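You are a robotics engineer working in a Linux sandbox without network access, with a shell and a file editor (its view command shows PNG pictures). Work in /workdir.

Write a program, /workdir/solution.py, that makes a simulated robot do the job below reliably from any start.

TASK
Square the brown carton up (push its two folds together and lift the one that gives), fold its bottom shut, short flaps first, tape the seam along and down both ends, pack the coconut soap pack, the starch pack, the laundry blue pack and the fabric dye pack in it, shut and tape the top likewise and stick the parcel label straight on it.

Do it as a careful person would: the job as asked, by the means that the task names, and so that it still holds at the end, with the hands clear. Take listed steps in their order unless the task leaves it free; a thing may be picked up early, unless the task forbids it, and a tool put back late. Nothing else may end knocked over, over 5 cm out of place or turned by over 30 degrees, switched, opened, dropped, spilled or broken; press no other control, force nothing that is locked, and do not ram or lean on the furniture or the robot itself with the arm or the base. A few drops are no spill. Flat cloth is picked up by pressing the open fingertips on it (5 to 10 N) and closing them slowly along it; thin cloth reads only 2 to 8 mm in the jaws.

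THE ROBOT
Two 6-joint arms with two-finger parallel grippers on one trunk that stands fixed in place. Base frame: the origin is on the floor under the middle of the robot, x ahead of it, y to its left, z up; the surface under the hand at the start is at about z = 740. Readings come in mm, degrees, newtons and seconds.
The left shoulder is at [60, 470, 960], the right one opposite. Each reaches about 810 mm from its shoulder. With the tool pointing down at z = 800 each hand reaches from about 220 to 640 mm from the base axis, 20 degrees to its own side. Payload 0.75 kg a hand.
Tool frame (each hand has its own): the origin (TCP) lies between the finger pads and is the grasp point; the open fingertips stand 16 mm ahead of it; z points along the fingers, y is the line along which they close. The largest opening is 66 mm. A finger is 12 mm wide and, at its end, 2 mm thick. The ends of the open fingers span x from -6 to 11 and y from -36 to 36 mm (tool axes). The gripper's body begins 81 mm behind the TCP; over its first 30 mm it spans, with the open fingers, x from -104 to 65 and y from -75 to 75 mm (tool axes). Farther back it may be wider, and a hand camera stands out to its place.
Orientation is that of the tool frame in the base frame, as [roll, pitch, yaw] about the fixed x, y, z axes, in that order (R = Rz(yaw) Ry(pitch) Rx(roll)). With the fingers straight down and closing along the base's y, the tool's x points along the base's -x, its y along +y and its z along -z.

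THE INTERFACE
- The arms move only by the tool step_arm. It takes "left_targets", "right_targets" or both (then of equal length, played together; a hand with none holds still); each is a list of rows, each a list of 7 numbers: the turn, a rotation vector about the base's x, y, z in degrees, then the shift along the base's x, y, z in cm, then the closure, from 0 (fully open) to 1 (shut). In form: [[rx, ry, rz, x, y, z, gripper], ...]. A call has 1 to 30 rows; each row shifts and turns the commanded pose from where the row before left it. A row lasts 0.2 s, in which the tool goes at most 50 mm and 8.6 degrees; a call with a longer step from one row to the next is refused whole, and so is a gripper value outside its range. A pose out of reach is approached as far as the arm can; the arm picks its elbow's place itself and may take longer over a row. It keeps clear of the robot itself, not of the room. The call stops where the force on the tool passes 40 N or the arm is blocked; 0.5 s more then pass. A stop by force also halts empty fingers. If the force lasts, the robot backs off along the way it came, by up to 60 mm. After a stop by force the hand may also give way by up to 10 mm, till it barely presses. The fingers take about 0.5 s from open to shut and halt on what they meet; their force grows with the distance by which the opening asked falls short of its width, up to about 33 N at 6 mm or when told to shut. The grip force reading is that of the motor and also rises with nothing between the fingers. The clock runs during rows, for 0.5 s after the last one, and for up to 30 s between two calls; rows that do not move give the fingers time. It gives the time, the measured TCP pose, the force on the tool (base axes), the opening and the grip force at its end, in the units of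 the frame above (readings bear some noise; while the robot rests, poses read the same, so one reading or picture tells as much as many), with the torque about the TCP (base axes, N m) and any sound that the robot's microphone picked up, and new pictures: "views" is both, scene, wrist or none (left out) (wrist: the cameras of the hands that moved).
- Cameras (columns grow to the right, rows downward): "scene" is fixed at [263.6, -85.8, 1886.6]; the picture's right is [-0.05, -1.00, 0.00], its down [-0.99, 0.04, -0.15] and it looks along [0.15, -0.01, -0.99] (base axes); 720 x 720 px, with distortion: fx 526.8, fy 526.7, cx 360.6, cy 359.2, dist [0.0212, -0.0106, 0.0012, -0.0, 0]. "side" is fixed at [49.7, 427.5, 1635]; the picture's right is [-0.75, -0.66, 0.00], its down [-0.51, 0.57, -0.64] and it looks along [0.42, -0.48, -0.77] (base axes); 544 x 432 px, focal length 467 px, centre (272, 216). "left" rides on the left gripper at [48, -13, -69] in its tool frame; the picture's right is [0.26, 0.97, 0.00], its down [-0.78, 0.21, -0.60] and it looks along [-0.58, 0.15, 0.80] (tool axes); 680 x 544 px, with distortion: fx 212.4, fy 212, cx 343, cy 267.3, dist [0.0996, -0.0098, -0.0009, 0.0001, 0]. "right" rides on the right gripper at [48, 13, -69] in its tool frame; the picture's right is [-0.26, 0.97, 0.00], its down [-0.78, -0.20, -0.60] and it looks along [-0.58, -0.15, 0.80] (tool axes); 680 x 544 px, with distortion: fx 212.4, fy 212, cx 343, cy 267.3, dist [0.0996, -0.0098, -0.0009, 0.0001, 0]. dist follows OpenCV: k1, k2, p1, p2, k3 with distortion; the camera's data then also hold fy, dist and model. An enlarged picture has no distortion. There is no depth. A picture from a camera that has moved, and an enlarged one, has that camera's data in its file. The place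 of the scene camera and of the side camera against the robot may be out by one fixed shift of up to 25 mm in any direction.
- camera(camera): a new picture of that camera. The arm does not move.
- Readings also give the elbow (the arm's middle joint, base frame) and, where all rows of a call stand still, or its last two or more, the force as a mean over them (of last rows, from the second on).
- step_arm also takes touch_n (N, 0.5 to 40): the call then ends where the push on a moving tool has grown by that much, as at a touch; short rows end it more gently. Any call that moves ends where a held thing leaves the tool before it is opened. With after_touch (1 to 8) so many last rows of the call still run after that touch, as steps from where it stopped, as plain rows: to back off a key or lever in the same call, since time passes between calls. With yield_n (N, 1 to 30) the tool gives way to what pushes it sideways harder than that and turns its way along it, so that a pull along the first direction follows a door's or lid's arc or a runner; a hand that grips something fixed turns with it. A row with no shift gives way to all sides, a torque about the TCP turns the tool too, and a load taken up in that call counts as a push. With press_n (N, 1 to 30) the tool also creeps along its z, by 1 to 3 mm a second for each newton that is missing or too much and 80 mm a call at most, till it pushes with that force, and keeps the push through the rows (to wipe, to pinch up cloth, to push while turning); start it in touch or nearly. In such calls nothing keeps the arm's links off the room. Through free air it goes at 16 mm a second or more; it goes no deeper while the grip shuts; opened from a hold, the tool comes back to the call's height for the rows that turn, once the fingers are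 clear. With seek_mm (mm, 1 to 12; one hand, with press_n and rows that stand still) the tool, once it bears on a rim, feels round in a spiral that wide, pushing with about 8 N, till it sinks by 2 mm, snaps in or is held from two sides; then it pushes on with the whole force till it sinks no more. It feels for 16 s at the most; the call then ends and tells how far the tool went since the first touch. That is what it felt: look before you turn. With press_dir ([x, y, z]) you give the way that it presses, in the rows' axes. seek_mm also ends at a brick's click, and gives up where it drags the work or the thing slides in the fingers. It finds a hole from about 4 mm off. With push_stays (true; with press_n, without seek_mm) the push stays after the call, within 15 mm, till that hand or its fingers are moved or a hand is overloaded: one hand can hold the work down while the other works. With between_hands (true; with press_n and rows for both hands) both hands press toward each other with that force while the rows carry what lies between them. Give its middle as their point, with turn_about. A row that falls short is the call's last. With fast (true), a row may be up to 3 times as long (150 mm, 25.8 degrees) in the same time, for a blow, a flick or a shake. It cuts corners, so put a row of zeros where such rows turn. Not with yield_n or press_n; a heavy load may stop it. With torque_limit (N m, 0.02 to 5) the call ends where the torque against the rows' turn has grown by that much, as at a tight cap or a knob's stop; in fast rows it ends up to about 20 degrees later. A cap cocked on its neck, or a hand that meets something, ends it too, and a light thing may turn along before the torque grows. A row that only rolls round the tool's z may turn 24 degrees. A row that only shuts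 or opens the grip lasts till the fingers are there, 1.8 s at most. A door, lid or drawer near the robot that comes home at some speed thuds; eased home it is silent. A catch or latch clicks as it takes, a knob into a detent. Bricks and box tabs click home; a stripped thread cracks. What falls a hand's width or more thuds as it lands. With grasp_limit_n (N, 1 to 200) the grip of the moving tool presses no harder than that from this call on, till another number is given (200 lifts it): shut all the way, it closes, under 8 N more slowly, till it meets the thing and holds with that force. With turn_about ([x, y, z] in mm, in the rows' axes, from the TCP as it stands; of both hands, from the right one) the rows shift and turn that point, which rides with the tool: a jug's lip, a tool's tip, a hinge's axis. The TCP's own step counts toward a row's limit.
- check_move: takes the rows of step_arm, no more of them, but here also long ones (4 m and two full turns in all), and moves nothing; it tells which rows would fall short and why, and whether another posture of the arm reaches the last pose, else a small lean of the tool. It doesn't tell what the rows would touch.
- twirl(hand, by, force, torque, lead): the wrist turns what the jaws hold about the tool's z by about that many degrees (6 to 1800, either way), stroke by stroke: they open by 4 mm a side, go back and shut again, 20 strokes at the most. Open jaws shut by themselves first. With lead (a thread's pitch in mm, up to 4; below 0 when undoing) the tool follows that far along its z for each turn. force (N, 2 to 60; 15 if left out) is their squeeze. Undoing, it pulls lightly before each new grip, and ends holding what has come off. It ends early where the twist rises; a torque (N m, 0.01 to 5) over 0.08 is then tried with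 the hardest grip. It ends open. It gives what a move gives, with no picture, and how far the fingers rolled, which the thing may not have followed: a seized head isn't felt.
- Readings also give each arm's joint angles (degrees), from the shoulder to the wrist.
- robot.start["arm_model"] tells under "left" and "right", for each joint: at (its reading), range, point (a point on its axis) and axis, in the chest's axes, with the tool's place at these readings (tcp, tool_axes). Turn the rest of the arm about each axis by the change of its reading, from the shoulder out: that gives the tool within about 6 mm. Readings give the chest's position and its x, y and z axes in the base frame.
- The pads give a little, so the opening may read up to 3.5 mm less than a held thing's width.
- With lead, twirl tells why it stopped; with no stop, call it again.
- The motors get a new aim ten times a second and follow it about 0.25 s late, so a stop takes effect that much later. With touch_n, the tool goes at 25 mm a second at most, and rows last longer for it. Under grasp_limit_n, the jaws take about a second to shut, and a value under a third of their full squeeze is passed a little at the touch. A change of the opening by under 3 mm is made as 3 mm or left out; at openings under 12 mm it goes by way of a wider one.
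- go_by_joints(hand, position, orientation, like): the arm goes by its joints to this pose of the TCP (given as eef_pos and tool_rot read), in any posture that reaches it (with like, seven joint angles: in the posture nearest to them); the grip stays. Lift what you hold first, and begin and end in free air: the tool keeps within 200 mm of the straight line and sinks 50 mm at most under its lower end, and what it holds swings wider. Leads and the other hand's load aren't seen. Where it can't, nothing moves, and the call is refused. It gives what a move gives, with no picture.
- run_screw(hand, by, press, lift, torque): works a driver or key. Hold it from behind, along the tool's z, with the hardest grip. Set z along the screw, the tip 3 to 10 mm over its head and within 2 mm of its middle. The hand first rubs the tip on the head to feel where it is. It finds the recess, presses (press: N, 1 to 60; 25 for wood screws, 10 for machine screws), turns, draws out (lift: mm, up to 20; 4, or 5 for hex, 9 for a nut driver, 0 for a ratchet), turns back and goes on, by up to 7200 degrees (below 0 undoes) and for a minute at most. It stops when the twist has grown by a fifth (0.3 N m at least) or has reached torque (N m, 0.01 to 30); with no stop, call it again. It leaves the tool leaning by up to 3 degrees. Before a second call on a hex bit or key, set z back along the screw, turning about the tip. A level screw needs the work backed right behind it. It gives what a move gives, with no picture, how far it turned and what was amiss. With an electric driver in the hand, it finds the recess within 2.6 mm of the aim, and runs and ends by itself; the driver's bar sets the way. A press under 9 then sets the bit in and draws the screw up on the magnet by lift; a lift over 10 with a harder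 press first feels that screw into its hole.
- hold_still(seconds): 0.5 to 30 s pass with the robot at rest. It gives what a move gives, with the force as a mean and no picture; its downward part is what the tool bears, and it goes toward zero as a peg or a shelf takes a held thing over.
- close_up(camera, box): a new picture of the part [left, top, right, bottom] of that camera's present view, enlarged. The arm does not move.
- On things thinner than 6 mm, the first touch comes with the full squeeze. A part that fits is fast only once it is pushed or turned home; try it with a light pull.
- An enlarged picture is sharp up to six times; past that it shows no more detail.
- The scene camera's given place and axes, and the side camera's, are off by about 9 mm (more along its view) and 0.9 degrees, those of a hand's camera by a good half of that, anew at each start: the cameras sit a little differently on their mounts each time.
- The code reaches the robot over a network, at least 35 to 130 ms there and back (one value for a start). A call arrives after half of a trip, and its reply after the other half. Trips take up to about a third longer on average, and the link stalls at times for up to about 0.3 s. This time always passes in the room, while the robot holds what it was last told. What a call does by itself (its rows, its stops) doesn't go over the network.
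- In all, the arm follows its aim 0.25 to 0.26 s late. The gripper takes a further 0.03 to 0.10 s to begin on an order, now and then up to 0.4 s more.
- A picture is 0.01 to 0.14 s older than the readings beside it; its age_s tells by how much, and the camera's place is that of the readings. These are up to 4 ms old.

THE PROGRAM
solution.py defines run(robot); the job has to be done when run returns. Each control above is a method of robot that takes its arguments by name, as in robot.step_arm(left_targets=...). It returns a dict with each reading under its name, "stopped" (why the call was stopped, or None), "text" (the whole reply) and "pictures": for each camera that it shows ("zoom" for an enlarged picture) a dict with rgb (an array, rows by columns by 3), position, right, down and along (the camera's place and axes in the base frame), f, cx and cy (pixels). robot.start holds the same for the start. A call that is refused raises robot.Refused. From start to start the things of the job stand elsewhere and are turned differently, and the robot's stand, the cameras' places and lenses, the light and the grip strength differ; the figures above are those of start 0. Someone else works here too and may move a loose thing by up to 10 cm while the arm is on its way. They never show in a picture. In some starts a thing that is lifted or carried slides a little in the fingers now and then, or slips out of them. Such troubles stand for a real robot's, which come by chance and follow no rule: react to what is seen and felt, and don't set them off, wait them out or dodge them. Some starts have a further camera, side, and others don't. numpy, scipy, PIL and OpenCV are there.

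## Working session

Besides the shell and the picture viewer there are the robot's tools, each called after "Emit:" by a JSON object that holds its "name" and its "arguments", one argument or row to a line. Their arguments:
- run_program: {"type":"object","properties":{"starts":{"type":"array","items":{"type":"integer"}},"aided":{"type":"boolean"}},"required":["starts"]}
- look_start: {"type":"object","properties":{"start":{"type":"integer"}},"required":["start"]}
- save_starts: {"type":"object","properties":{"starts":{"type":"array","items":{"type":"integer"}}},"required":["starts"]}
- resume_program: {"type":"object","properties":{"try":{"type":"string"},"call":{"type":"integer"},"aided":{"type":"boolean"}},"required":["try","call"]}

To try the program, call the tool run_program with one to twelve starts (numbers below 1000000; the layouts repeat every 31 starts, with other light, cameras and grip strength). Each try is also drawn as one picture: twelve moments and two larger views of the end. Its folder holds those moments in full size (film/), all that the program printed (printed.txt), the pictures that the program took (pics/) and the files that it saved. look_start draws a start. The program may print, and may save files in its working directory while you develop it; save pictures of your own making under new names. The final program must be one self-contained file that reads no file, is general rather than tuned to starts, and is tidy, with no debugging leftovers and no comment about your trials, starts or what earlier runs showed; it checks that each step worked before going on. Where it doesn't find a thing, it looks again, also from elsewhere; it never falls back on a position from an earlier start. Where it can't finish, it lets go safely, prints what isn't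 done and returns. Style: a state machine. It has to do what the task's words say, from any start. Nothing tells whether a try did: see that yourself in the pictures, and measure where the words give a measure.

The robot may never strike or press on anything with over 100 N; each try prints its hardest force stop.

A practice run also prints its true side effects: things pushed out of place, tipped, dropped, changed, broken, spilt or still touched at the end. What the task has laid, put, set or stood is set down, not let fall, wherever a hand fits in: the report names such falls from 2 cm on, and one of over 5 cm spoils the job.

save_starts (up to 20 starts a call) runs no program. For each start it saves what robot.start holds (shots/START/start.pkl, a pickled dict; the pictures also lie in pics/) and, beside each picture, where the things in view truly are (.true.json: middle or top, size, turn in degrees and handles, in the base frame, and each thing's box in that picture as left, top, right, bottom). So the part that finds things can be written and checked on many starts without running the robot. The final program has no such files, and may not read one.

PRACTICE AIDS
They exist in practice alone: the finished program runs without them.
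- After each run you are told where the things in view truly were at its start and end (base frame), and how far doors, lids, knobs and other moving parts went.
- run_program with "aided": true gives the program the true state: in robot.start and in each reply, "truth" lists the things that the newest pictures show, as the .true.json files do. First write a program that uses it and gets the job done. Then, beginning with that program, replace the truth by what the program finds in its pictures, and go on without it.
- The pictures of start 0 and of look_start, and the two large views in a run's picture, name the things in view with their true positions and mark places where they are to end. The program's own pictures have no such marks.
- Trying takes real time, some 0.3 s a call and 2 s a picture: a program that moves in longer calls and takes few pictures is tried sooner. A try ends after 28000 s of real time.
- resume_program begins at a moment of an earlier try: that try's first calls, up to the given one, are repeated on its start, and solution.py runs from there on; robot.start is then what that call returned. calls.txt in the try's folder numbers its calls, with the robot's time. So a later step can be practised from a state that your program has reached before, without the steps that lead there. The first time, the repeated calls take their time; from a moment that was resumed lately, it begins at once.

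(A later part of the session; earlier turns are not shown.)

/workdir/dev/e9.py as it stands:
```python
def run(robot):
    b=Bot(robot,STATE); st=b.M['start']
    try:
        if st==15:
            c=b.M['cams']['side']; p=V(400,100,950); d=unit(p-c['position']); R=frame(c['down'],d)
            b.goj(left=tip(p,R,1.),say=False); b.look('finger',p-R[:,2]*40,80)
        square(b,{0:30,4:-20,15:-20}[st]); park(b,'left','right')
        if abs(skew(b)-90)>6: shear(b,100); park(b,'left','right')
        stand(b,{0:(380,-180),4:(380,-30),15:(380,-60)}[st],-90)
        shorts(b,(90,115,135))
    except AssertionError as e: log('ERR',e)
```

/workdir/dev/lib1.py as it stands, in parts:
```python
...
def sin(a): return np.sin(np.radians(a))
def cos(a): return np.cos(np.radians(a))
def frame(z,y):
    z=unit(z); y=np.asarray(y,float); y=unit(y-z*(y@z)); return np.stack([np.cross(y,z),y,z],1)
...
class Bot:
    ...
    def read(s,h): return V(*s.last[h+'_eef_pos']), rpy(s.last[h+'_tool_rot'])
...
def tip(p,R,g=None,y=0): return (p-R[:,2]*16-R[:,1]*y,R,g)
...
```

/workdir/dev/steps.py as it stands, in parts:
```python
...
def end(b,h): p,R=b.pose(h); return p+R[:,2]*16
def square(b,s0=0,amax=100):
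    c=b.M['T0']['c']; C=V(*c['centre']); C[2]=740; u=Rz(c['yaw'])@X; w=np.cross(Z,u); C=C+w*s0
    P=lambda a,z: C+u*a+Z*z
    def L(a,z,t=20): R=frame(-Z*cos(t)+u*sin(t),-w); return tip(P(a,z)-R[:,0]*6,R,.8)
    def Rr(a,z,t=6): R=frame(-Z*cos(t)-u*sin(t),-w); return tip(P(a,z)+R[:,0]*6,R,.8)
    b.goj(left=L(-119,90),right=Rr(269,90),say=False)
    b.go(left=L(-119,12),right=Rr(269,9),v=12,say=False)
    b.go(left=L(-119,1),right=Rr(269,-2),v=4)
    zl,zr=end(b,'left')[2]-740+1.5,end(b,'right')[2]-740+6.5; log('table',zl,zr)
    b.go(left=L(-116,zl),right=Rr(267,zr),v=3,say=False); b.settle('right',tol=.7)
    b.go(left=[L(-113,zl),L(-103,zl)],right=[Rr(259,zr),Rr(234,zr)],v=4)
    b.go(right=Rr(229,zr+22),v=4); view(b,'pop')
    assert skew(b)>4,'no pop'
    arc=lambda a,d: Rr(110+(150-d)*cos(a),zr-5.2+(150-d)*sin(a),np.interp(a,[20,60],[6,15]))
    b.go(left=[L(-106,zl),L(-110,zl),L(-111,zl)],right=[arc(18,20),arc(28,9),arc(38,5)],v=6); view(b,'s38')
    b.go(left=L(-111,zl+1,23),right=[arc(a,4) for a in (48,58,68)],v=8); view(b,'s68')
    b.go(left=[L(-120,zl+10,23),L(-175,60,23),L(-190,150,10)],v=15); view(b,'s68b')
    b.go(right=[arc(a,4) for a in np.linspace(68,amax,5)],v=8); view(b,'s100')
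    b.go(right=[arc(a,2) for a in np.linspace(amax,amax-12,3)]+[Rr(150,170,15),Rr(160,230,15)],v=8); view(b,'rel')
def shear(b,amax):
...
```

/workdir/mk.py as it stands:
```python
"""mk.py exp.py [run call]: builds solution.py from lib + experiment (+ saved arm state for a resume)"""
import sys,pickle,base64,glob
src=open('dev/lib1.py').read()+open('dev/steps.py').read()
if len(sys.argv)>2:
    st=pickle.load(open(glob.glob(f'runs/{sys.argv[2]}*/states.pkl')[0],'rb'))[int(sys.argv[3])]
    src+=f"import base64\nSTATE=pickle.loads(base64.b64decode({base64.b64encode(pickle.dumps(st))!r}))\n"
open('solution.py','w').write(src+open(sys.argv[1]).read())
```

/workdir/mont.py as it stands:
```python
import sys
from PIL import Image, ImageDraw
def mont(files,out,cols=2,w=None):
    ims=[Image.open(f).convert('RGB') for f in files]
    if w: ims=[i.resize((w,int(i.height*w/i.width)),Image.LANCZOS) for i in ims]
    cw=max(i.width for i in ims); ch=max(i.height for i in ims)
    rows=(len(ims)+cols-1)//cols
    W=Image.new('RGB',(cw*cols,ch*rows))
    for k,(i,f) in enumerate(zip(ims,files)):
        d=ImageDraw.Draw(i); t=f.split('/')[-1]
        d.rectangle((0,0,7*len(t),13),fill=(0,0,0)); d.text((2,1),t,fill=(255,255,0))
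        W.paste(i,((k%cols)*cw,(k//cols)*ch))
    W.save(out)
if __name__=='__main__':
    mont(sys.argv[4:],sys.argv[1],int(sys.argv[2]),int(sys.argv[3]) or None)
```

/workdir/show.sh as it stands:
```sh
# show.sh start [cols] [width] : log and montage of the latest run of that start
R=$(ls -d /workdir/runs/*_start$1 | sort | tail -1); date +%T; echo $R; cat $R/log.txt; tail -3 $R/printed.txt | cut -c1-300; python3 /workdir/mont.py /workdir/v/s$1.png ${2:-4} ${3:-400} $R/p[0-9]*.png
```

Emit:
{"name": "run_program", "arguments": {
  "starts": [0,15],
  "aided": true
}}

```text
start 0: the program ran to its end; ended at 18 s after 12 calls; force stops 0; side effects: carton is still touched; carton left is still touched; carton back is still touched; picture: runs/016_start0/film.png
truly, at the start (base frame, mm): brown carton middle [407.0, -59.0, 742.0], turned -99.0 degrees; coconut soap pack middle [347.0, 238.0, 762.0], turned 37.0 degrees; brown carton inside top [363.0, -53.0, 818.0], turned -99.0 degrees; starch pack middle [400.0, 168.0, 761.0], turned 37.0 degrees; laundry blue pack middle [449.0, 315.0, 759.0], turned 37.0 degrees; fabric dye pack middle [502.0, 245.0, 758.0], turned 37.0 degrees; parcel label middle [483.0, -575.0, 815.0], turned -115.0 degrees; goods tray middle [425.0, 241.0, 745.0], turned -53.0 degrees; brown carton back bottom flap middle [296.0, -194.0, 751.0], turned to 0.0 degrees (shut 90.0, open 0.0); brown carton back wall middle [384.0, -208.0, 751.0], turned to 178.0 degrees (shut 90.0, open 0.0); brown carton front bottom flap middle [319.0, -46.0, 742.0], turned to 0.0 degrees (shut 90.0, open 0.0); brown carton left bottom flap middle [328.0, -12.0, 748.0], turned to 0.0 degrees (shut 90.0, open 0.0); brown carton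 left wall middle [412.0, -25.0, 748.0], turned to 2.0 degrees (shut 90.0, open 0.0); brown carton back top flap middle [472.0, -221.0, 751.0], turned to 0.0 degrees (shut 90.0, open 0.0); brown carton front top flap middle [495.0, -73.0, 742.0], turned to 0.0 degrees (shut 90.0, open 0.0); brown carton left top flap middle [496.0, -38.0, 748.0], turned to 0.0 degrees (shut 90.0, open 0.0)
truly, at the end (base frame, mm): brown carton middle [415.0, -55.0, 747.0], turned -100.0 degrees; coconut soap pack middle [347.0, 238.0, 762.0], turned 37.0 degrees; brown carton inside top [372.0, -44.0, 824.0], turned -100.0 degrees; starch pack middle [400.0, 168.0, 761.0], turned 37.0 degrees; laundry blue pack middle [449.0, 315.0, 759.0], turned 37.0 degrees; fabric dye pack middle [502.0, 245.0, 758.0], turned 37.0 degrees; parcel label middle [483.0, -575.0, 815.0], turned -115.0 degrees; brown carton right wall middle [383.0, -237.0, 759.0], turned to 2.0 degrees (shut 90.0, open 0.0); brown carton left wall middle [421.0, -20.0, 752.0], turned to 2.0 degrees (shut 90.0, open 0.0); brown carton right top flap middle [467.0, -251.0, 758.0], turned to 0.0 degrees (shut 90.0, open 0.0); brown carton left top flap middle [505.0, -35.0, 752.0], turned to 0.0 degrees (shut 90.0, open 0.0); brown carton back wall middle [389.0, -202.0, 764.0], turned to 178.0 degrees (shut 90.0, open 0.0); blue tape gun middle [468.0, -410.0, 769.0], turned -3.0 degrees; brown carton back top flap middle [477.0, -217.0, 763.0], turned to 0.0 degrees (shut 90.0, open 0.0); brown carton front top flap middle [503.0, -70.0, 747.0], turned to 0.1 degrees (shut 90.0, open 0.0); brown carton right bottom flap middle [300.0, -222.0, 759.0], turned to -0.0 degrees (shut 90.0, open 0.0)
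truly, parts that move: brown carton back bottom flap turns from 90 (shut) to 0 (open) degrees: 0 at the start, 0 to 0 on the way, 0 at the end; brown carton back wall turns from 90 (shut) to 0 (open) degrees: 178 at the start, 178 to 178 on the way, 178 at the end; brown carton front bottom flap turns from 90 (shut) to 0 (open) degrees: 0 at the start, 0 to 0 on the way, 0 at the end; brown carton left bottom flap turns from 90 (shut) to 0 (open) degrees: 0 at the start, 0 to 0 on the way, 0 at the end; brown carton left wall turns from 90 (shut) to 0 (open) degrees: 2 at the start, 2 to 2 on the way, 2 at the end; brown carton back top flap turns from 90 (shut) to 0 (open) degrees: 0 at the start, 0 to 0 on the way, 0 at the end; brown carton front top flap turns from 90 (shut) to 0 (open) degrees: 0 at the start, 0 to 0.1 on the way, 0.1 at the end; brown carton left top flap turns from 90 (shut) to 0 (open) degrees: 0 at the start, 0 to 0 on the way, 0 at the end

start 15: the program ran to its end; ended at 22 s after 14 calls; force stops 0; side effects: carton left is still touched; carton back is still touched; picture: runs/016_start15/film.png
truly, at the start (base frame, mm): brown carton middle [446.0, -10.0, 742.0], turned -90.0 degrees; coconut soap pack middle [427.0, 347.0, 762.0], turned -34.0 degrees; brown carton inside top [401.0, -10.0, 818.0], turned -90.0 degrees; starch pack middle [377.0, 274.0, 761.0], turned -34.0 degrees; laundry blue pack middle [533.0, 274.0, 759.0], turned -34.0 degrees; fabric dye pack middle [483.0, 202.0, 758.0], turned -34.0 degrees; parcel label middle [420.0, -522.0, 815.0], turned -90.0 degrees; brown carton back bottom flap middle [357.0, -160.0, 751.0], turned to 0.0 degrees (shut 90.0, open 0.0); brown carton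 back wall middle [446.0, -160.0, 751.0], turned to 178.0 degrees (shut 90.0, open 0.0); brown carton front bottom flap middle [357.0, -10.0, 742.0], turned to 0.0 degrees (shut 90.0, open 0.0); brown carton left bottom flap middle [361.0, 25.0, 748.0], turned to 0.0 degrees (shut 90.0, open 0.0); goods tray middle [455.0, 274.0, 745.0], turned -124.0 degrees; brown carton left wall middle [446.0, 25.0, 748.0], turned to 2.0 degrees (shut 90.0, open 0.0); brown carton back top flap middle [535.0, -160.0, 751.0], turned to 0.0 degrees (shut 90.0, open 0.0); brown carton front top flap middle [535.0, -10.0, 742.0], turned to 0.0 degrees (shut 90.0, open 0.0); brown carton left top flap middle [531.0, 25.0, 748.0], turned to 0.0 degrees (shut 90.0, open 0.0)
truly, at the end (base frame, mm): brown carton middle [451.0, -10.0, 746.0], turned -90.0 degrees; coconut soap pack middle [427.0, 347.0, 762.0], turned -34.0 degrees; brown carton inside top [407.0, -7.0, 823.0], turned -90.0 degrees; starch pack middle [377.0, 274.0, 761.0], turned -34.0 degrees; laundry blue pack middle [533.0, 274.0, 759.0], turned -34.0 degrees; fabric dye pack middle [483.0, 202.0, 758.0], turned -34.0 degrees; parcel label middle [420.0, -522.0, 815.0], turned -90.0 degrees; brown carton right wall middle [452.0, -195.0, 757.0], turned to 2.0 degrees (shut 90.0, open 0.0); brown carton left wall middle [451.0, 25.0, 751.0], turned to 2.0 degrees (shut 90.0, open 0.0); blue tape gun middle [451.0, -365.0, 769.0], turned 0.0 degrees; brown carton right bottom flap middle [367.0, -195.0, 756.0], turned to -0.0 degrees (shut 90.0, open 0.0); brown carton left bottom flap middle [366.0, 25.0, 751.0], turned to 0.0 degrees (shut 90.0, open 0.0); brown carton back wall middle [452.0, -160.0, 762.0],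 turned to 178.0 degrees (shut 90.0, open 0.0); brown carton right top flap middle [537.0, -195.0, 757.0], turned to -0.0 degrees (shut 90.0, open 0.0); brown carton back bottom flap middle [363.0, -160.0, 761.0], turned to 0.0 degrees (shut 90.0, open 0.0); brown carton left top flap middle [536.0, 25.0, 751.0], turned to 0.0 degrees (shut 90.0, open 0.0)
truly, parts that move: brown carton back bottom flap turns from 90 (shut) to 0 (open) degrees: 0 at the start, 0 to 0 on the way, 0 at the end; brown carton back wall turns from 90 (shut) to 0 (open) degrees: 178 at the start, 178 to 178 on the way, 178 at the end; brown carton front bottom flap turns from 90 (shut) to 0 (open) degrees: 0 at the start, 0 to 0.1 on the way, 0.1 at the end; brown carton left bottom flap turns from 90 (shut) to 0 (open) degrees: 0 at the start, 0 to 0 on the way, 0 at the end; brown carton left wall turns from 90 (shut) to 0 (open) degrees: 2 at the start, 2 to 2 on the way, 2 at the end; brown carton back top flap turns from 90 (shut) to 0 (open) degrees: 0 at the start, 0 to 0 on the way, 0 at the end; brown carton front top flap turns from 90 (shut) to 0 (open) degrees: 0 at the start, 0 to 0 on the way, 0 at the end; brown carton left top flap turns from 90 (shut) to 0 (open) degrees: 0 at the start, 0 to 0 on the way, 0 at the end
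```

```bash
cd /workdir && cat runs/016_start0/log.txt; sh show.sh 15 2 544
```

```text
#5 t10 l p[455 64 757] e[-2 -1 3] er0.5 F[-13 12 9] T[6 0 -1] g12.6 q[40 52 70 23 50 106]
#5 t10 r p[392 -337 757] e[-2 0 4] er0.3 F[-5 -3 18] T[-25 27 1] g12.6 q[19 26 120 8 34 -71]
table 3.6227236543182926 7.586592388403119
#7 t12 r p[396 -333 765] e[2 2 2] er0.2 F[-2 -2 -6] T[9 -25 -4] g12.9 q[20 25 119 8 35 -70]
#8 t13 r p[394 -334 764] e[1 1 1] er0.4 F[8 4 -5] T[-11 24 5] g12.9 q[20 25 120 8 34 -70]
#9 t14 r p[394 -336 763] e[0 -1 0] er0.3 F[3 2 4] T[4 5 -2] g12.9 q[19 25 120 8 34 -70]
#10 t16 l p[467 63 756] e[12 14 0] er1.3 F[-13 25 9] T[-12 -13 -2] g13.3 q[40 53 67 21 51 109]
#10 t16 r p[401 -321 760] e[2 -19 -3] er1.8 F[-14 -23 11] T[9 -44 -26] g12.9 q[21 27 116 6 37 -65]
#11 t18 r p[400 -320 778] e[1 -22 -6] er2.6 F[-4 -21 -8] T[6 -32 -31] g13.3 q[22 25 115 5 40 -63]
 TRUTH backB=0 backT=0 backW=178 frontB=0 frontT=0 leftB=0 leftT=0 leftW=2 ('c', [415, -55, 747], -100.0, 3)
ERR no pop
16:50:19
/workdir/runs/016_start15
 TRUTH backB=0 frontB=0 frontT=0 leftB=0 leftT=0 leftW=2 ('c', [446, -10, 742], -90.0, 0)
#7 t14 l p[427 122 758] e[1 2 4] er0.3 F[-13 11 15] T[18 7 -6] g12.1 q[39 40 94 26 34 108]
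#7 t14 r p[424 -285 756] e[-2 2 2] er0.5 F[-5 -2 12] T[-29 9 5] g13.0 q[23 31 109 12 38 -76]
table 4.891062374809962 6.100293151553842
#9 t16 r p[428 -285 764] e[2 0 2] er0.4 F[4 3 -7] T[-2 26 -2] g13.3 q[23 30 108 11 39 -75]
#10 t17 r p[429 -284 764] e[3 1 3] er0.7 F[0 0 2] T[1 -27 1] g13.3 q[23 30 108 11 38 -76]
#11 t18 r p[427 -285 761] e[1 0 0] er0.2 F[-2 0 3] T[8 -19 -3] g13.3 q[23 30 108 11 39 -76]
#12 t20 l p[432 112 761] e[6 8 3] er0.6 F[-14 24 16] T[-10 -3 -5] g13.6 q[40 41 90 23 36 111]
#12 t20 r p[432 -275 759] e[6 -23 -2] er1.7 F[-13 -26 11] T[5 -17 7] g13.3 q[25 32 106 9 40 -71]
#13 t22 r p[432 -273 775] e[6 -27 -9] er2.6 F[-1 -22 -8] T[7 -12 1] g13.3 q[25 30 105 8 44 -70]
 TRUTH backB=0 backT=0 backW=178 frontB=0 leftB=0 leftT=0 leftW=2 rightB=-0 ('c', [451, -10, 746], -90.0, 2)
ERR no pop
```

View /workdir/v/s15.png

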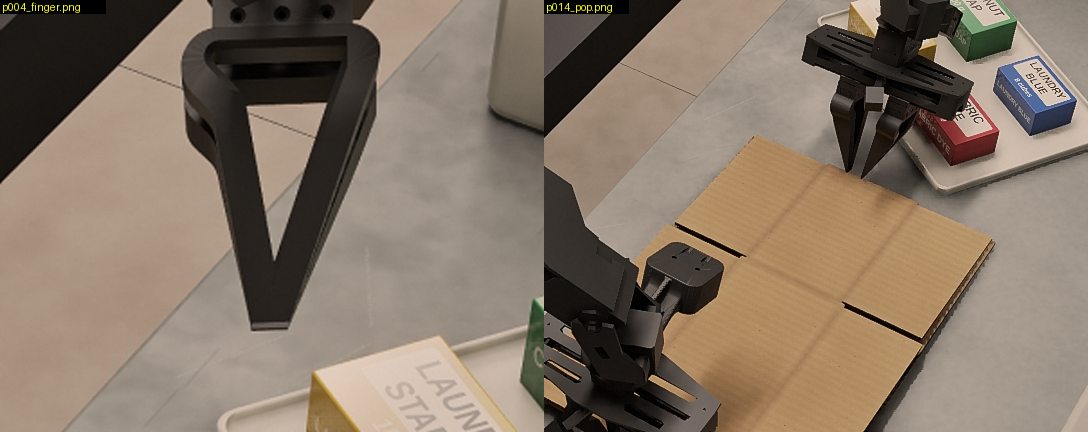

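```bash
cd /workdir && python3 - <<'E'
s=open('dev/steps.py').read()
s=s.replace("def L(a,z,t=20): R=frame(-Z*cos(t)+u*sin(t),-w); return tip(P(a,z)-R[:,0]*6,R,.8)","def L(a,z,t=29): R=frame(-Z*cos(t)+u*sin(t),-u); return tip(P(a,z),R,1.)")
s=s.replace("def Rr(a,z,t=6)","def Rr(a,z,t=10)").replace("left=L(-119,12),right=Rr(269,9)","left=L(-119,8),right=Rr(269,9)").replace("left=L(-119,1),right=Rr(269,-2)","left=L(-119,-4),right=Rr(269,-2)")
s=s.replace("-740+1.5,end(b,'right')[2]-740+6.5","-740+.5,end(b,'right')[2]-740+8").replace("[20,60],[6,15]","[20,60],[10,20]").replace(",23)",")").replace("L(-190,150,10)","L(-190,150)").replace(",15),Rr(160,230,15)",",20),Rr(160,230,20)").replace("zr-5.2","zr-5.5")
open('dev/steps.py','w').write(s)
s=open('dev/e9.py').read(); a=s.index('        if st==15'); z=s.index('        square'); open('dev/e9.py','w').write(s[:a]+s[z:])
E
python3 mk.py dev/e9.py
```

```text
(no output)
```

Emit:
{"name": "run_program", "arguments": {
  "starts": [0,15],
  "aided": true
}}

```text
start 0: the program ran to its end; ended at 18 s after 12 calls; force stops 0; side effects: carton is still touched; carton left is still touched; picture: runs/017_start0/film.png
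truly, at the start (base frame, mm): brown carton middle [407.0, -59.0, 742.0], turned -99.0 degrees; coconut soap pack middle [347.0, 238.0, 762.0], turned 37.0 degrees; brown carton inside top [363.0, -53.0, 818.0], turned -99.0 degrees; starch pack middle [400.0, 168.0, 761.0], turned 37.0 degrees; laundry blue pack middle [449.0, 315.0, 759.0], turned 37.0 degrees; fabric dye pack middle [502.0, 245.0, 758.0], turned 37.0 degrees; parcel label middle [483.0, -575.0, 815.0], turned -115.0 degrees; goods tray middle [425.0, 241.0, 745.0], turned -53.0 degrees; brown carton back bottom flap middle [296.0, -194.0, 751.0], turned to 0.0 degrees (shut 90.0, open 0.0); brown carton back wall middle [384.0, -208.0, 751.0], turned to 178.0 degrees (shut 90.0, open 0.0); brown carton front bottom flap middle [319.0, -46.0, 742.0], turned to 0.0 degrees (shut 90.0, open 0.0); brown carton left bottom flap middle [328.0, -12.0, 748.0], turned to 0.0 degrees (shut 90.0, open 0.0); brown carton left wall middle [412.0, -25.0, 748.0], turned to 2.0 degrees (shut 90.0, open 0.0); brown carton back top flap middle [472.0, -221.0, 751.0], turned to 0.0 degrees (shut 90.0, open 0.0); brown carton front top flap middle [495.0, -73.0, 742.0], turned to 0.0 degrees (shut 90.0, open 0.0); brown carton left top flap middle [496.0, -38.0, 748.0], turned to 0.0 degrees (shut 90.0, open 0.0)
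truly, at the end (base frame, mm): brown carton middle [409.0, -69.0, 742.0], turned -98.0 degrees; coconut soap pack middle [347.0, 238.0, 762.0], turned 37.0 degrees; brown carton inside top [365.0, -63.0, 818.0], turned -98.0 degrees; starch pack middle [400.0, 168.0, 761.0], turned 37.0 degrees; laundry blue pack middle [449.0, 315.0, 759.0], turned 37.0 degrees; fabric dye pack middle [502.0, 245.0, 758.0], turned 37.0 degrees; parcel label middle [483.0, -575.0, 815.0], turned -115.0 degrees; brown carton right wall middle [384.0, -252.0, 744.0], turned to 2.0 degrees (shut 90.0, open 0.0); brown carton right top flap middle [469.0, -263.0, 744.0], turned to -0.0 degrees (shut 90.0, open 0.0); brown carton left wall middle [414.0, -34.0, 748.0], turned to 2.0 degrees (shut 90.0, open 0.0); brown carton back wall middle [389.0, -217.0, 751.0], turned to 178.0 degrees (shut 90.0, open 0.0); brown carton left top flap middle [498.0, -45.0, 748.0], turned to 0.0 degrees (shut 90.0, open 0.0); brown carton back top flap middle [477.0, -229.0, 751.0], turned to 0.0 degrees (shut 90.0, open 0.0); brown carton right bottom flap middle [300.0, -241.0, 744.0], turned to -0.0 degrees (shut 90.0, open 0.0); brown carton front top flap middle [497.0, -80.0, 742.0], turned to 0.1 degrees (shut 90.0, open 0.0); brown carton back bottom flap middle [301.0, -205.0, 751.0], turned to 0.0 degrees (shut 90.0, open 0.0)
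truly, parts that move: brown carton back bottom flap turns from 90 (shut) to 0 (open) degrees: 0 at the start, 0 to 0 on the way, 0 at the end; brown carton back wall turns from 90 (shut) to 0 (open) degrees: 178 at the start, 178 to 178 on the way, 178 at the end; brown carton front bottom flap turns from 90 (shut) to 0 (open) degrees: 0 at the start, 0 to 0 on the way, 0 at the end; brown carton left bottom flap turns from 90 (shut) to 0 (open) degrees: 0 at the start, 0 to 0 on the way, 0 at the end; brown carton left wall turns from 90 (shut) to 0 (open) degrees: 2 at the start, 2 to 2 on the way, 2 at the end; brown carton back top flap turns from 90 (shut) to 0 (open) degrees: 0 at the start, 0 to 0 on the way, 0 at the end; brown carton front top flap turns from 90 (shut) to 0 (open) degrees: 0 at the start, 0 to 0.1 on the way, 0.1 at the end; brown carton left top flap turns from 90 (shut) to 0 (open) degrees: 0 at the start, 0 to 0 on the way, 0 at the end

start 15: the program ran to its end; ended at 111 s after 61 calls; force stops 0; side effects: none; picture: runs/017_start15/film.png
truly, at the start (base frame, mm): brown carton middle [446.0, -10.0, 742.0], turned -90.0 degrees; coconut soap pack middle [427.0, 347.0, 762.0], turned -34.0 degrees; brown carton inside top [401.0, -10.0, 818.0], turned -90.0 degrees; starch pack middle [377.0, 274.0, 761.0], turned -34.0 degrees; laundry blue pack middle [533.0, 274.0, 759.0], turned -34.0 degrees; fabric dye pack middle [483.0, 202.0, 758.0], turned -34.0 degrees; parcel label middle [420.0, -522.0, 815.0], turned -90.0 degrees; brown carton back bottom flap middle [357.0, -160.0, 751.0], turned to 0.0 degrees (shut 90.0, open 0.0); brown carton back wall middle [446.0, -160.0, 751.0], turned to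 178.0 degrees (shut 90.0, open 0.0); brown carton front bottom flap middle [357.0, -10.0, 742.0], turned to 0.0 degrees (shut 90.0, open 0.0); brown carton left bottom flap middle [361.0, 25.0, 748.0], turned to 0.0 degrees (shut 90.0, open 0.0); goods tray middle [455.0, 274.0, 745.0], turned -124.0 degrees; brown carton left wall middle [446.0, 25.0, 748.0], turned to 2.0 degrees (shut 90.0, open 0.0); brown carton back top flap middle [535.0, -160.0, 751.0], turned to 0.0 degrees (shut 90.0, open 0.0); brown carton front top flap middle [535.0, -10.0, 742.0], turned to 0.0 degrees (shut 90.0, open 0.0); brown carton left top flap middle [531.0, 25.0, 748.0], turned to 0.0 degrees (shut 90.0, open 0.0)
truly, at the end (base frame, mm): brown carton middle [445.0, 43.0, 748.0], turned -89.0 degrees; coconut soap pack middle [427.0, 347.0, 762.0], turned -34.0 degrees; brown carton inside top [400.0, 39.0, 824.0], turned -89.0 degrees; starch pack middle [377.0, 274.0, 761.0], turned -34.0 degrees; laundry blue pack middle [533.0, 274.0, 759.0], turned -34.0 degrees; fabric dye pack middle [483.0, 202.0, 758.0], turned -34.0 degrees; parcel label middle [420.0, -522.0, 815.0], turned -90.0 degrees; brown carton back wall middle [446.0, -104.0, 780.0], turned to 166.1 degrees (shut 90.0, open 0.0); brown carton back top flap middle [535.0, -104.0, 780.0], turned to 0.0 degrees (shut 90.0, open 0.0); brown carton back bottom flap middle [358.0, -105.0, 780.0], turned to 0.0 degrees (shut 90.0, open 0.0); brown carton left wall middle [445.0, 79.0, 771.0], turned to 13.9 degrees (shut 90.0, open 0.0); brown carton right wall middle [447.0, -141.0, 756.0], turned to 13.9 degrees (shut 90.0, open 0.0); brown carton right top flap middle [532.0, -140.0, 756.0], turned to -0.0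 degrees (shut 90.0, open 0.0); brown carton left bottom flap middle [360.0, 79.0, 771.0], turned to 0.0 degrees (shut 90.0, open 0.0); brown carton left top flap middle [530.0, 80.0, 771.0], turned to 0.0 degrees (shut 90.0, open 0.0); brown carton right bottom flap middle [362.0, -142.0, 756.0], turned to -0.1 degrees (shut 90.0, open 0.0)
truly, parts that move: brown carton back bottom flap turns from 90 (shut) to 0 (open) degrees: 0 at the start, 0 to 0 on the way, 0 at the end; brown carton back wall turns from 90 (shut) to 0 (open) degrees: 178 at the start, 115.4 to 178 on the way, 166.1 at the end; brown carton front bottom flap turns from 90 (shut) to 0 (open) degrees: 0 at the start, 0 to 0.7 on the way, 0.7 at the end; brown carton left bottom flap turns from 90 (shut) to 0 (open) degrees: 0 at the start, 0 to 0 on the way, 0 at the end; brown carton left wall turns from 90 (shut) to 0 (open) degrees: 2 at the start, 2 to 64.6 on the way, 13.9 at the end; brown carton back top flap turns from 90 (shut) to 0 (open) degrees: 0 at the start, 0 to 0 on the way, 0 at the end; brown carton front top flap turns from 90 (shut) to 0 (open) degrees: 0 at the start, 0 to 0.1 on the way, 0.1 at the end; brown carton left top flap turns from 90 (shut) to 0 (open) degrees: 0 at the start, 0 to 0 on the way, 0 at the end
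```

```bash
cd /workdir && grep -v '^#' $(ls -d runs/*_start0 | tail -1)/log.txt; sh show.sh 15 4 400 | cut -c1-170
```

```text
table 1.5717655469610463 9.391045033452656
 TRUTH backB=0 backT=0 backW=178 frontB=0 frontT=0 leftB=0 leftT=0 leftW=2 ('c', [409, -69, 742], -98.0, 0)
ERR no pop
16:54:23
/workdir/runs/017_start15
#5 t10 l p[427 114 756] e[1 -3 6] er0.7 F[-11 10 14] T[10 39 -29] g0.0 q[36 41 97 45 31 -2]
#5 t10 r p[424 -282 756] e[-2 6 3] er1.2 F[-6 0 13] T[-6 23 12] g13.3 q[22 31 110 19 36 -84]
table 2.9047037761180263 8.042386473547936
#7 t12 r p[428 -286 765] e[2 0 2] er0.6 F[4 2 -7] T[3 29 1] g13.3 q[21 30 110 18 37 -83]
#8 t13 r p[427 -285 765] e[1 1 2] er0.4 F[3 1 0] T[9 -27 -2] g13.3 q[21 30 110 18 37 -83]
#9 t13 r p[427 -286 764] e[1 0 2] er0.3 F[4 2 4] T[0 26 1] g13.3 q[21 30 110 18 37 -83]
#10 t16 l p[430 108 759] e[4 8 2] er0.3 F[-14 23 14] T[10 4 -5] g0.0 q[37 41 95 42 32 2]
#10 t16 r p[433 -274 762] e[7 -22 0] er1.6 F[-12 -25 12] T[-9 -2 -2] g13.0 q[23 31 107 15 39 -78]
#11 t17 r p[433 -272 779] e[7 -25 -6] er2.1 F[0 -21 -8] T[-10 -7 -10] g13.0 q[23 29 106 14 42 -76]
 TRUTH backB=0 backW=172 frontB=0 leftB=0 leftT=0 leftW=8 rightB=-0 rightT=-0 ('c', [450, -11, 742], -90.0, 0)
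#13 t21 l p[430 116 757] e[4 7 0] er0.5 F[8 -1 -5] T[17 10 -19] g0.0 q[36 41 96 43 31 1]
#13 t21 r p[432 -255 845] e[6 -11 -1] er1.1 F[0 -10 -7] T[-19 -24 10] g13.3 q[23 21 105 19 49 -79]
 TRUTH backB=0 backW=165 frontB=0 leftB=0 leftT=0 leftW=15 rightB=-0 rightT=-0 rightW=15 ('c', [452, -3, 757], -89.0, 8)
#15 t24 l p[428 115 757] e[2 6 -1] er0.5 F[7 0 -5] T[9 0 -16] g0.0 q[37 40 96 43 31 1]
#15 t24 r p[429 -190 892] e[3 -4 1] er0.5 F[-8 -8 2] T[-5 8 6] g13.3 q[29 20 98 24 54 -74]
 TRUTH backB=0 backW=115 frontB=0 leftB=0 leftT=0 leftW=65 rightB=-0 rightT=-0 rightW=65 ('c', [450, -7, 742], -89.0, 0)
#17 t28 l p[427 188 904] e[1 0 0] er0.3 F[0 0 -8] T[-12 -17 13] g0.0 q[28 17 103 32 48 8]
 TRUTH backB=0 backT=0 backW=162 leftB=0 leftW=18 rightB=-0 rightT=-0 rightW=18 ('c', [445, 43, 748], -89.0, 3)
#19 t31 r p[427 -106 900] e[1 0 1] er0.2 F[-11 -9 -1] T[17 -17 -5] g13.3 q[38 27 84 21 57 -62]
 TRUTH backB=0 backT=0 backW=162 leftB=0 leftW=18 rightB=-0 rightT=-0 rightW=18 ('c', [445, 43, 748], -89.0, 3)
#21 t35 r p[428 -182 982] e[2 -1 -1] er0.5 F[0 1 -7] T[18 -19 -10] g13.3 q[30 14 88 21 68 -67]
 TRUTH backB=0 backW=162 frontB=1 leftB=0 leftT=0 leftW=18 rightB=-0 rightW=18 ('c', [445, 43, 748], -89.0, 3)
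#23 t39 l p[330 379 1051] e[0 -1 1] er0.2 F[9 -4 3] T[-19 -24 -1] g0.0 q[20 -15 109 -1 84 20]
#23 t39 r p[331 -382 1052] e[1 -2 2] er0.1 F[11 5 3] T[16 -21 1] g13.3 q[17 -14 106 2 87 15]
#24 t42 r p[441 -168 840] e[-2 -2 0] er0.5 F[2 0 5] T[-7 19 12] g0.0 q[34 22 110 28 21 -43]
#25 t43 r p[441 -165 797] e[-1 1 0] er0.5 F[2 1 6] T[-2 23 16] g0.0 q[34 28 111 39 16 -55]
#26 t50 r p[442 2 911] e[1 0 2] er0.4 F[-10 -12 0] T[23 -13 -2] g0.0 q[50 34 73 5 42 -6]
 TRUTH backB=0 backT=0 backW=166 frontB=1 frontT=0 leftB=0 leftT=0 leftW=14 rightW=14 ('c', [445, 43, 748], -89.0, 3)
#28 t53 r p[444 -20 971] e[3 -2 -3] er0.6 F[1 0 -7] T[21 -13 0] g0.0 q[48 28 72 5 50 -8]
 TRUTH backB=0 backT=0 backW=166 frontB=1 frontT=0 leftB=0 leftT=0 leftW=14 rightW=14 ('c', [445, 43, 748], -89.0, 3)
#31 t58 l p[328 382 1050] e[-2 2 0] er0.6 F[4 -2 0] T[-6 -9 -6] g0.0 q[20 -16 109 -2 85 20]
#31 t58 r p[331 -380 1049] e[1 0 -1] er0.3 F[10 4 2] T[12 -22 4] g0.0 q[17 -14 107 2 87 15]
#32 t64 l p[437 194 959] e[-1 0 -2] er0.7 F[0 0 3] T[12 -10 29] g66.0 q[22 7 121 -99 -42 32]
#32 t64 r p[439 -117 944] e[-2 -1 -4] er0.6 F[1 1 3] T[-8 0 -18] g65.7 q[28 16 114 -81 -38 23]
#33 t66 l p[436 193 839] e[-2 -1 -3] er0.3 F[2 0 4] T[14 -4 10] g66.0 q[22 26 125 -71 -44 -3]
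#33 t66 r p[441 -117 827] e[0 -1 0] er0.2 F[-8 -6 6] T[-32 2 -3] g65.7 q[28 34 115 -59 -43 -6]
#34 t68 l p[437 164 838] e[-1 0 -2] er0.3 F[-7 5 4] T[-13 -5 -21] g66.0 q[27 27 122 -68 -41 -2]
#34 t68 r p[442 -87 829] e[2 -1 1] er0.3 F[-8 -6 6] T[15 -6 19] g65.7 q[32 35 111 -58 -40 -3]
 TRUTH backB=0 backT=0 backW=166 leftB=0 leftT=0 leftW=14 rightB=-0 rightT=-0 rightW=14 ('c', [445, 43, 748], -89.0, 3)
#36 t71 l p[436 162 931] e[-2 -2 1] er0.3 F[0 0 -7] T[-19 10 -9] g66.0 q[27 13 120 -89 -38 23]
#36 t71 r p[441 -86 919] e[0 0 0] er0.5 F[-1 1 -8] T[-8 0 -19] g65.7 q[32 22 110 -74 -35 18]
 TRUTH backB=0 backT=0 backW=166 leftB=0 leftT=0 leftW=14 rightB=-0 rightT=-0 rightW=14 ('c', [445, 43, 748], -89.0, 3)
#38 t75 l p[391 64 914] e[1 -1 1] er0.1 F[-11 7 3] T[16 -20 15] g66.0 q[31 42 84 -106 -83 120]
#38 t75 r p[391 -185 915] e[1 0 2] er0.4 F[-11 -2 3] T[-21 -11 -12] g65.7 q[15 35 97 -110 -91 108]
 TRUTH backB=0 backT=0 backW=166 frontB=1 frontT=0 leftB=0 leftT=0 leftW=14 rightT=-0 ('c', [445, 43, 748], -89.0, 3)
#40 t77 l p[389 64 872] e[0 -1 1] er0.4 F[-8 6 4] T[0 12 -27] g66.0 q[31 47 84 -105 -82 114]
#40 t77 r p[392 -185 875] e[3 0 4] er0.8 F[-9 -3 4] T[16 12 13] g65.7 q[14 40 96 -110 -88 103]
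#41 t79 l p[389 96 873] e[0 1 0] er0.2 F[10 -6 -8] T[8 -14 33] g66.0 q[28 44 89 -106 -84 112]
#41 t79 r p[391 -215 874] e[1 0 1] er0.3 F[12 3 -8] T[-12 -11 -21] g65.7 q[11 39 98 -113 -91 102]
 TRUTH backB=0 backW=166 frontB=1 frontT=0 leftB=0 leftT=0 leftW=14 rightT=-0 ('c', [445, 43, 748], -89.0, 3)
#43 t81 l p[390 110 992] e[0 0 -2] er0.2 F[-1 0 -6] T[-5 -11 27] g66.0 q[26 30 89 -109 -89 126]
#43 t81 r p[390 -229 996] e[1 1 2] er0.5 F[0 0 -7] T[-20 -15 -13] g65.7 q[9 24 97 -113 -99 116]
#44 t83 l p[444 186 1018] e[0 -1 3] er0.3 F[4 -2 -2] T[2 27 -9] g26.0 q[27 12 88 -153 -70 108]
#44 t83 r p[447 -108 1014] e[1 0 -1] er0.5 F[2 0 -5] T[-4 26 11] g26.7 q[33 22 73 -151 -70 115]
#45 t85 l p[443 182 939] e[0 0 -1] er0.4 F[2 0 4] T[15 18 -17] g26.0 q[28 17 96 -149 -59 102]
#45 t85 r p[446 -103 941] e[0 0 1] er0.3 F[2 0 4] T[-15 14 15] g26.7 q[33 25 82 -148 -59 108]
#46 t88 l p[444 115 894] e[-1 -1 -1] er0.4 F[2 -1 4] T[16 21 -16] g26.0 q[35 27 90 -149 -52 107]
#46 t88 r p[445 -37 897] e[0 0 2] er0.2 F[2 1 4] T[-19 15 16] g26.7 q[40 36 73 -149 -54 114]
 TRUTH backB=0 backT=0 backW=166 frontB=1 frontT=0 leftB=0 leftT=0 leftW=14 rightW=14 ('c', [445, 43, 748], -89.0, 3)
#48 t90 l p[444 167 939] e[0 0 -1] er0.3 F[11 -7 -2] T[3 -27 9] g26.0 q[30 18 94 -150 -58 104]
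#48 t90 r p[445 -89 937] e[-1 0 -3] er0.7 F[14 11 -2] T[0 -14 1] g26.7 q[35 27 80 -148 -59 110]
 TRUTH backB=0 backT=0 backW=166 leftB=0 leftT=0 leftW=14 rightB=-0 rightT=-0 rightW=14 ('c', [445, 43, 748], -89.0, 3)
#51 t96 l p[442 115 874] e[-2 0 -2] er0.6 F[2 -1 5] T[16 19 -13] g26.0 q[35 28 92 -148 -50 104]
#51 t96 r p[445 -37 878] e[-1 -1 3] er0.3 F[2 1 4] T[-15 12 14] g26.7 q[40 37 74 -148 -53 112]
 TRUTH backB=0 backT=0 backW=166 frontB=1 frontT=0 leftB=0 leftT=0 leftW=14 rightW=14 ('c', [445, 43, 748], -89.0, 3)
#53 t98 l p[444 167 939] e[1 0 -2] er0.4 F[11 -7 -2] T[0 -26 5] g26.0 q[30 18 94 -150 -58 104]
#53 t98 r p[447 -88 938] e[1 0 -2] er0.4 F[14 11 0] T[-1 -19 -12] g26.7 q[35 27 79 -149 -59 111]
 TRUTH backB=0 backT=0 backW=166 leftB=0 leftT=0 leftW=14 rightB=-0 rightT=-0 rightW=14 ('c', [445, 43, 748], -89.0, 3)
#56 t105 l p[444 121 861] e[0 0 -1] er0.4 F[2 -2 3] T[16 17 -12] g26.0 q[34 29 93 -147 -48 102]
#56 t105 r p[446 -42 862] e[0 0 0] er0.3 F[2 2 4] T[-16 16 14] g26.7 q[39 38 76 -147 -50 110]
 TRUTH backB=0 backT=0 backW=166 frontB=1 frontT=0 leftB=0 leftT=0 leftW=14 rightW=14 ('c', [445, 43, 748], -89.0, 3)
#58 t108 l p[444 167 939] e[0 0 -1] er0.4 F[12 -7 -2] T[-1 -26 6] g26.0 q[30 18 94 -150 -58 104]
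#58 t108 r p[447 -89 938] e[0 -1 -2] er0.5 F[13 11 -2] T[6 -24 -11] g26.7 q[35 27 79 -149 -59 111]
 TRUTH backB=0 backT=0 backW=166 leftB=0 leftT=0 leftW=14 rightB=-0 rightT=-0 rightW=14 ('c', [445, 43, 748], -89.0, 3)
#61 t111 l p[445 187 1035] e[1 0 0] er0.3 F[1 -1 -6] T[-19 -17 7] g26.0 q[27 12 85 -153 -74 110]
#61 t111 r p[447 -110 1035] e[1 -2 0] er0.5 F[0 1 -5] T[14 -14 -7] g26.7 q[33 22 70 -152 -73 117]
```

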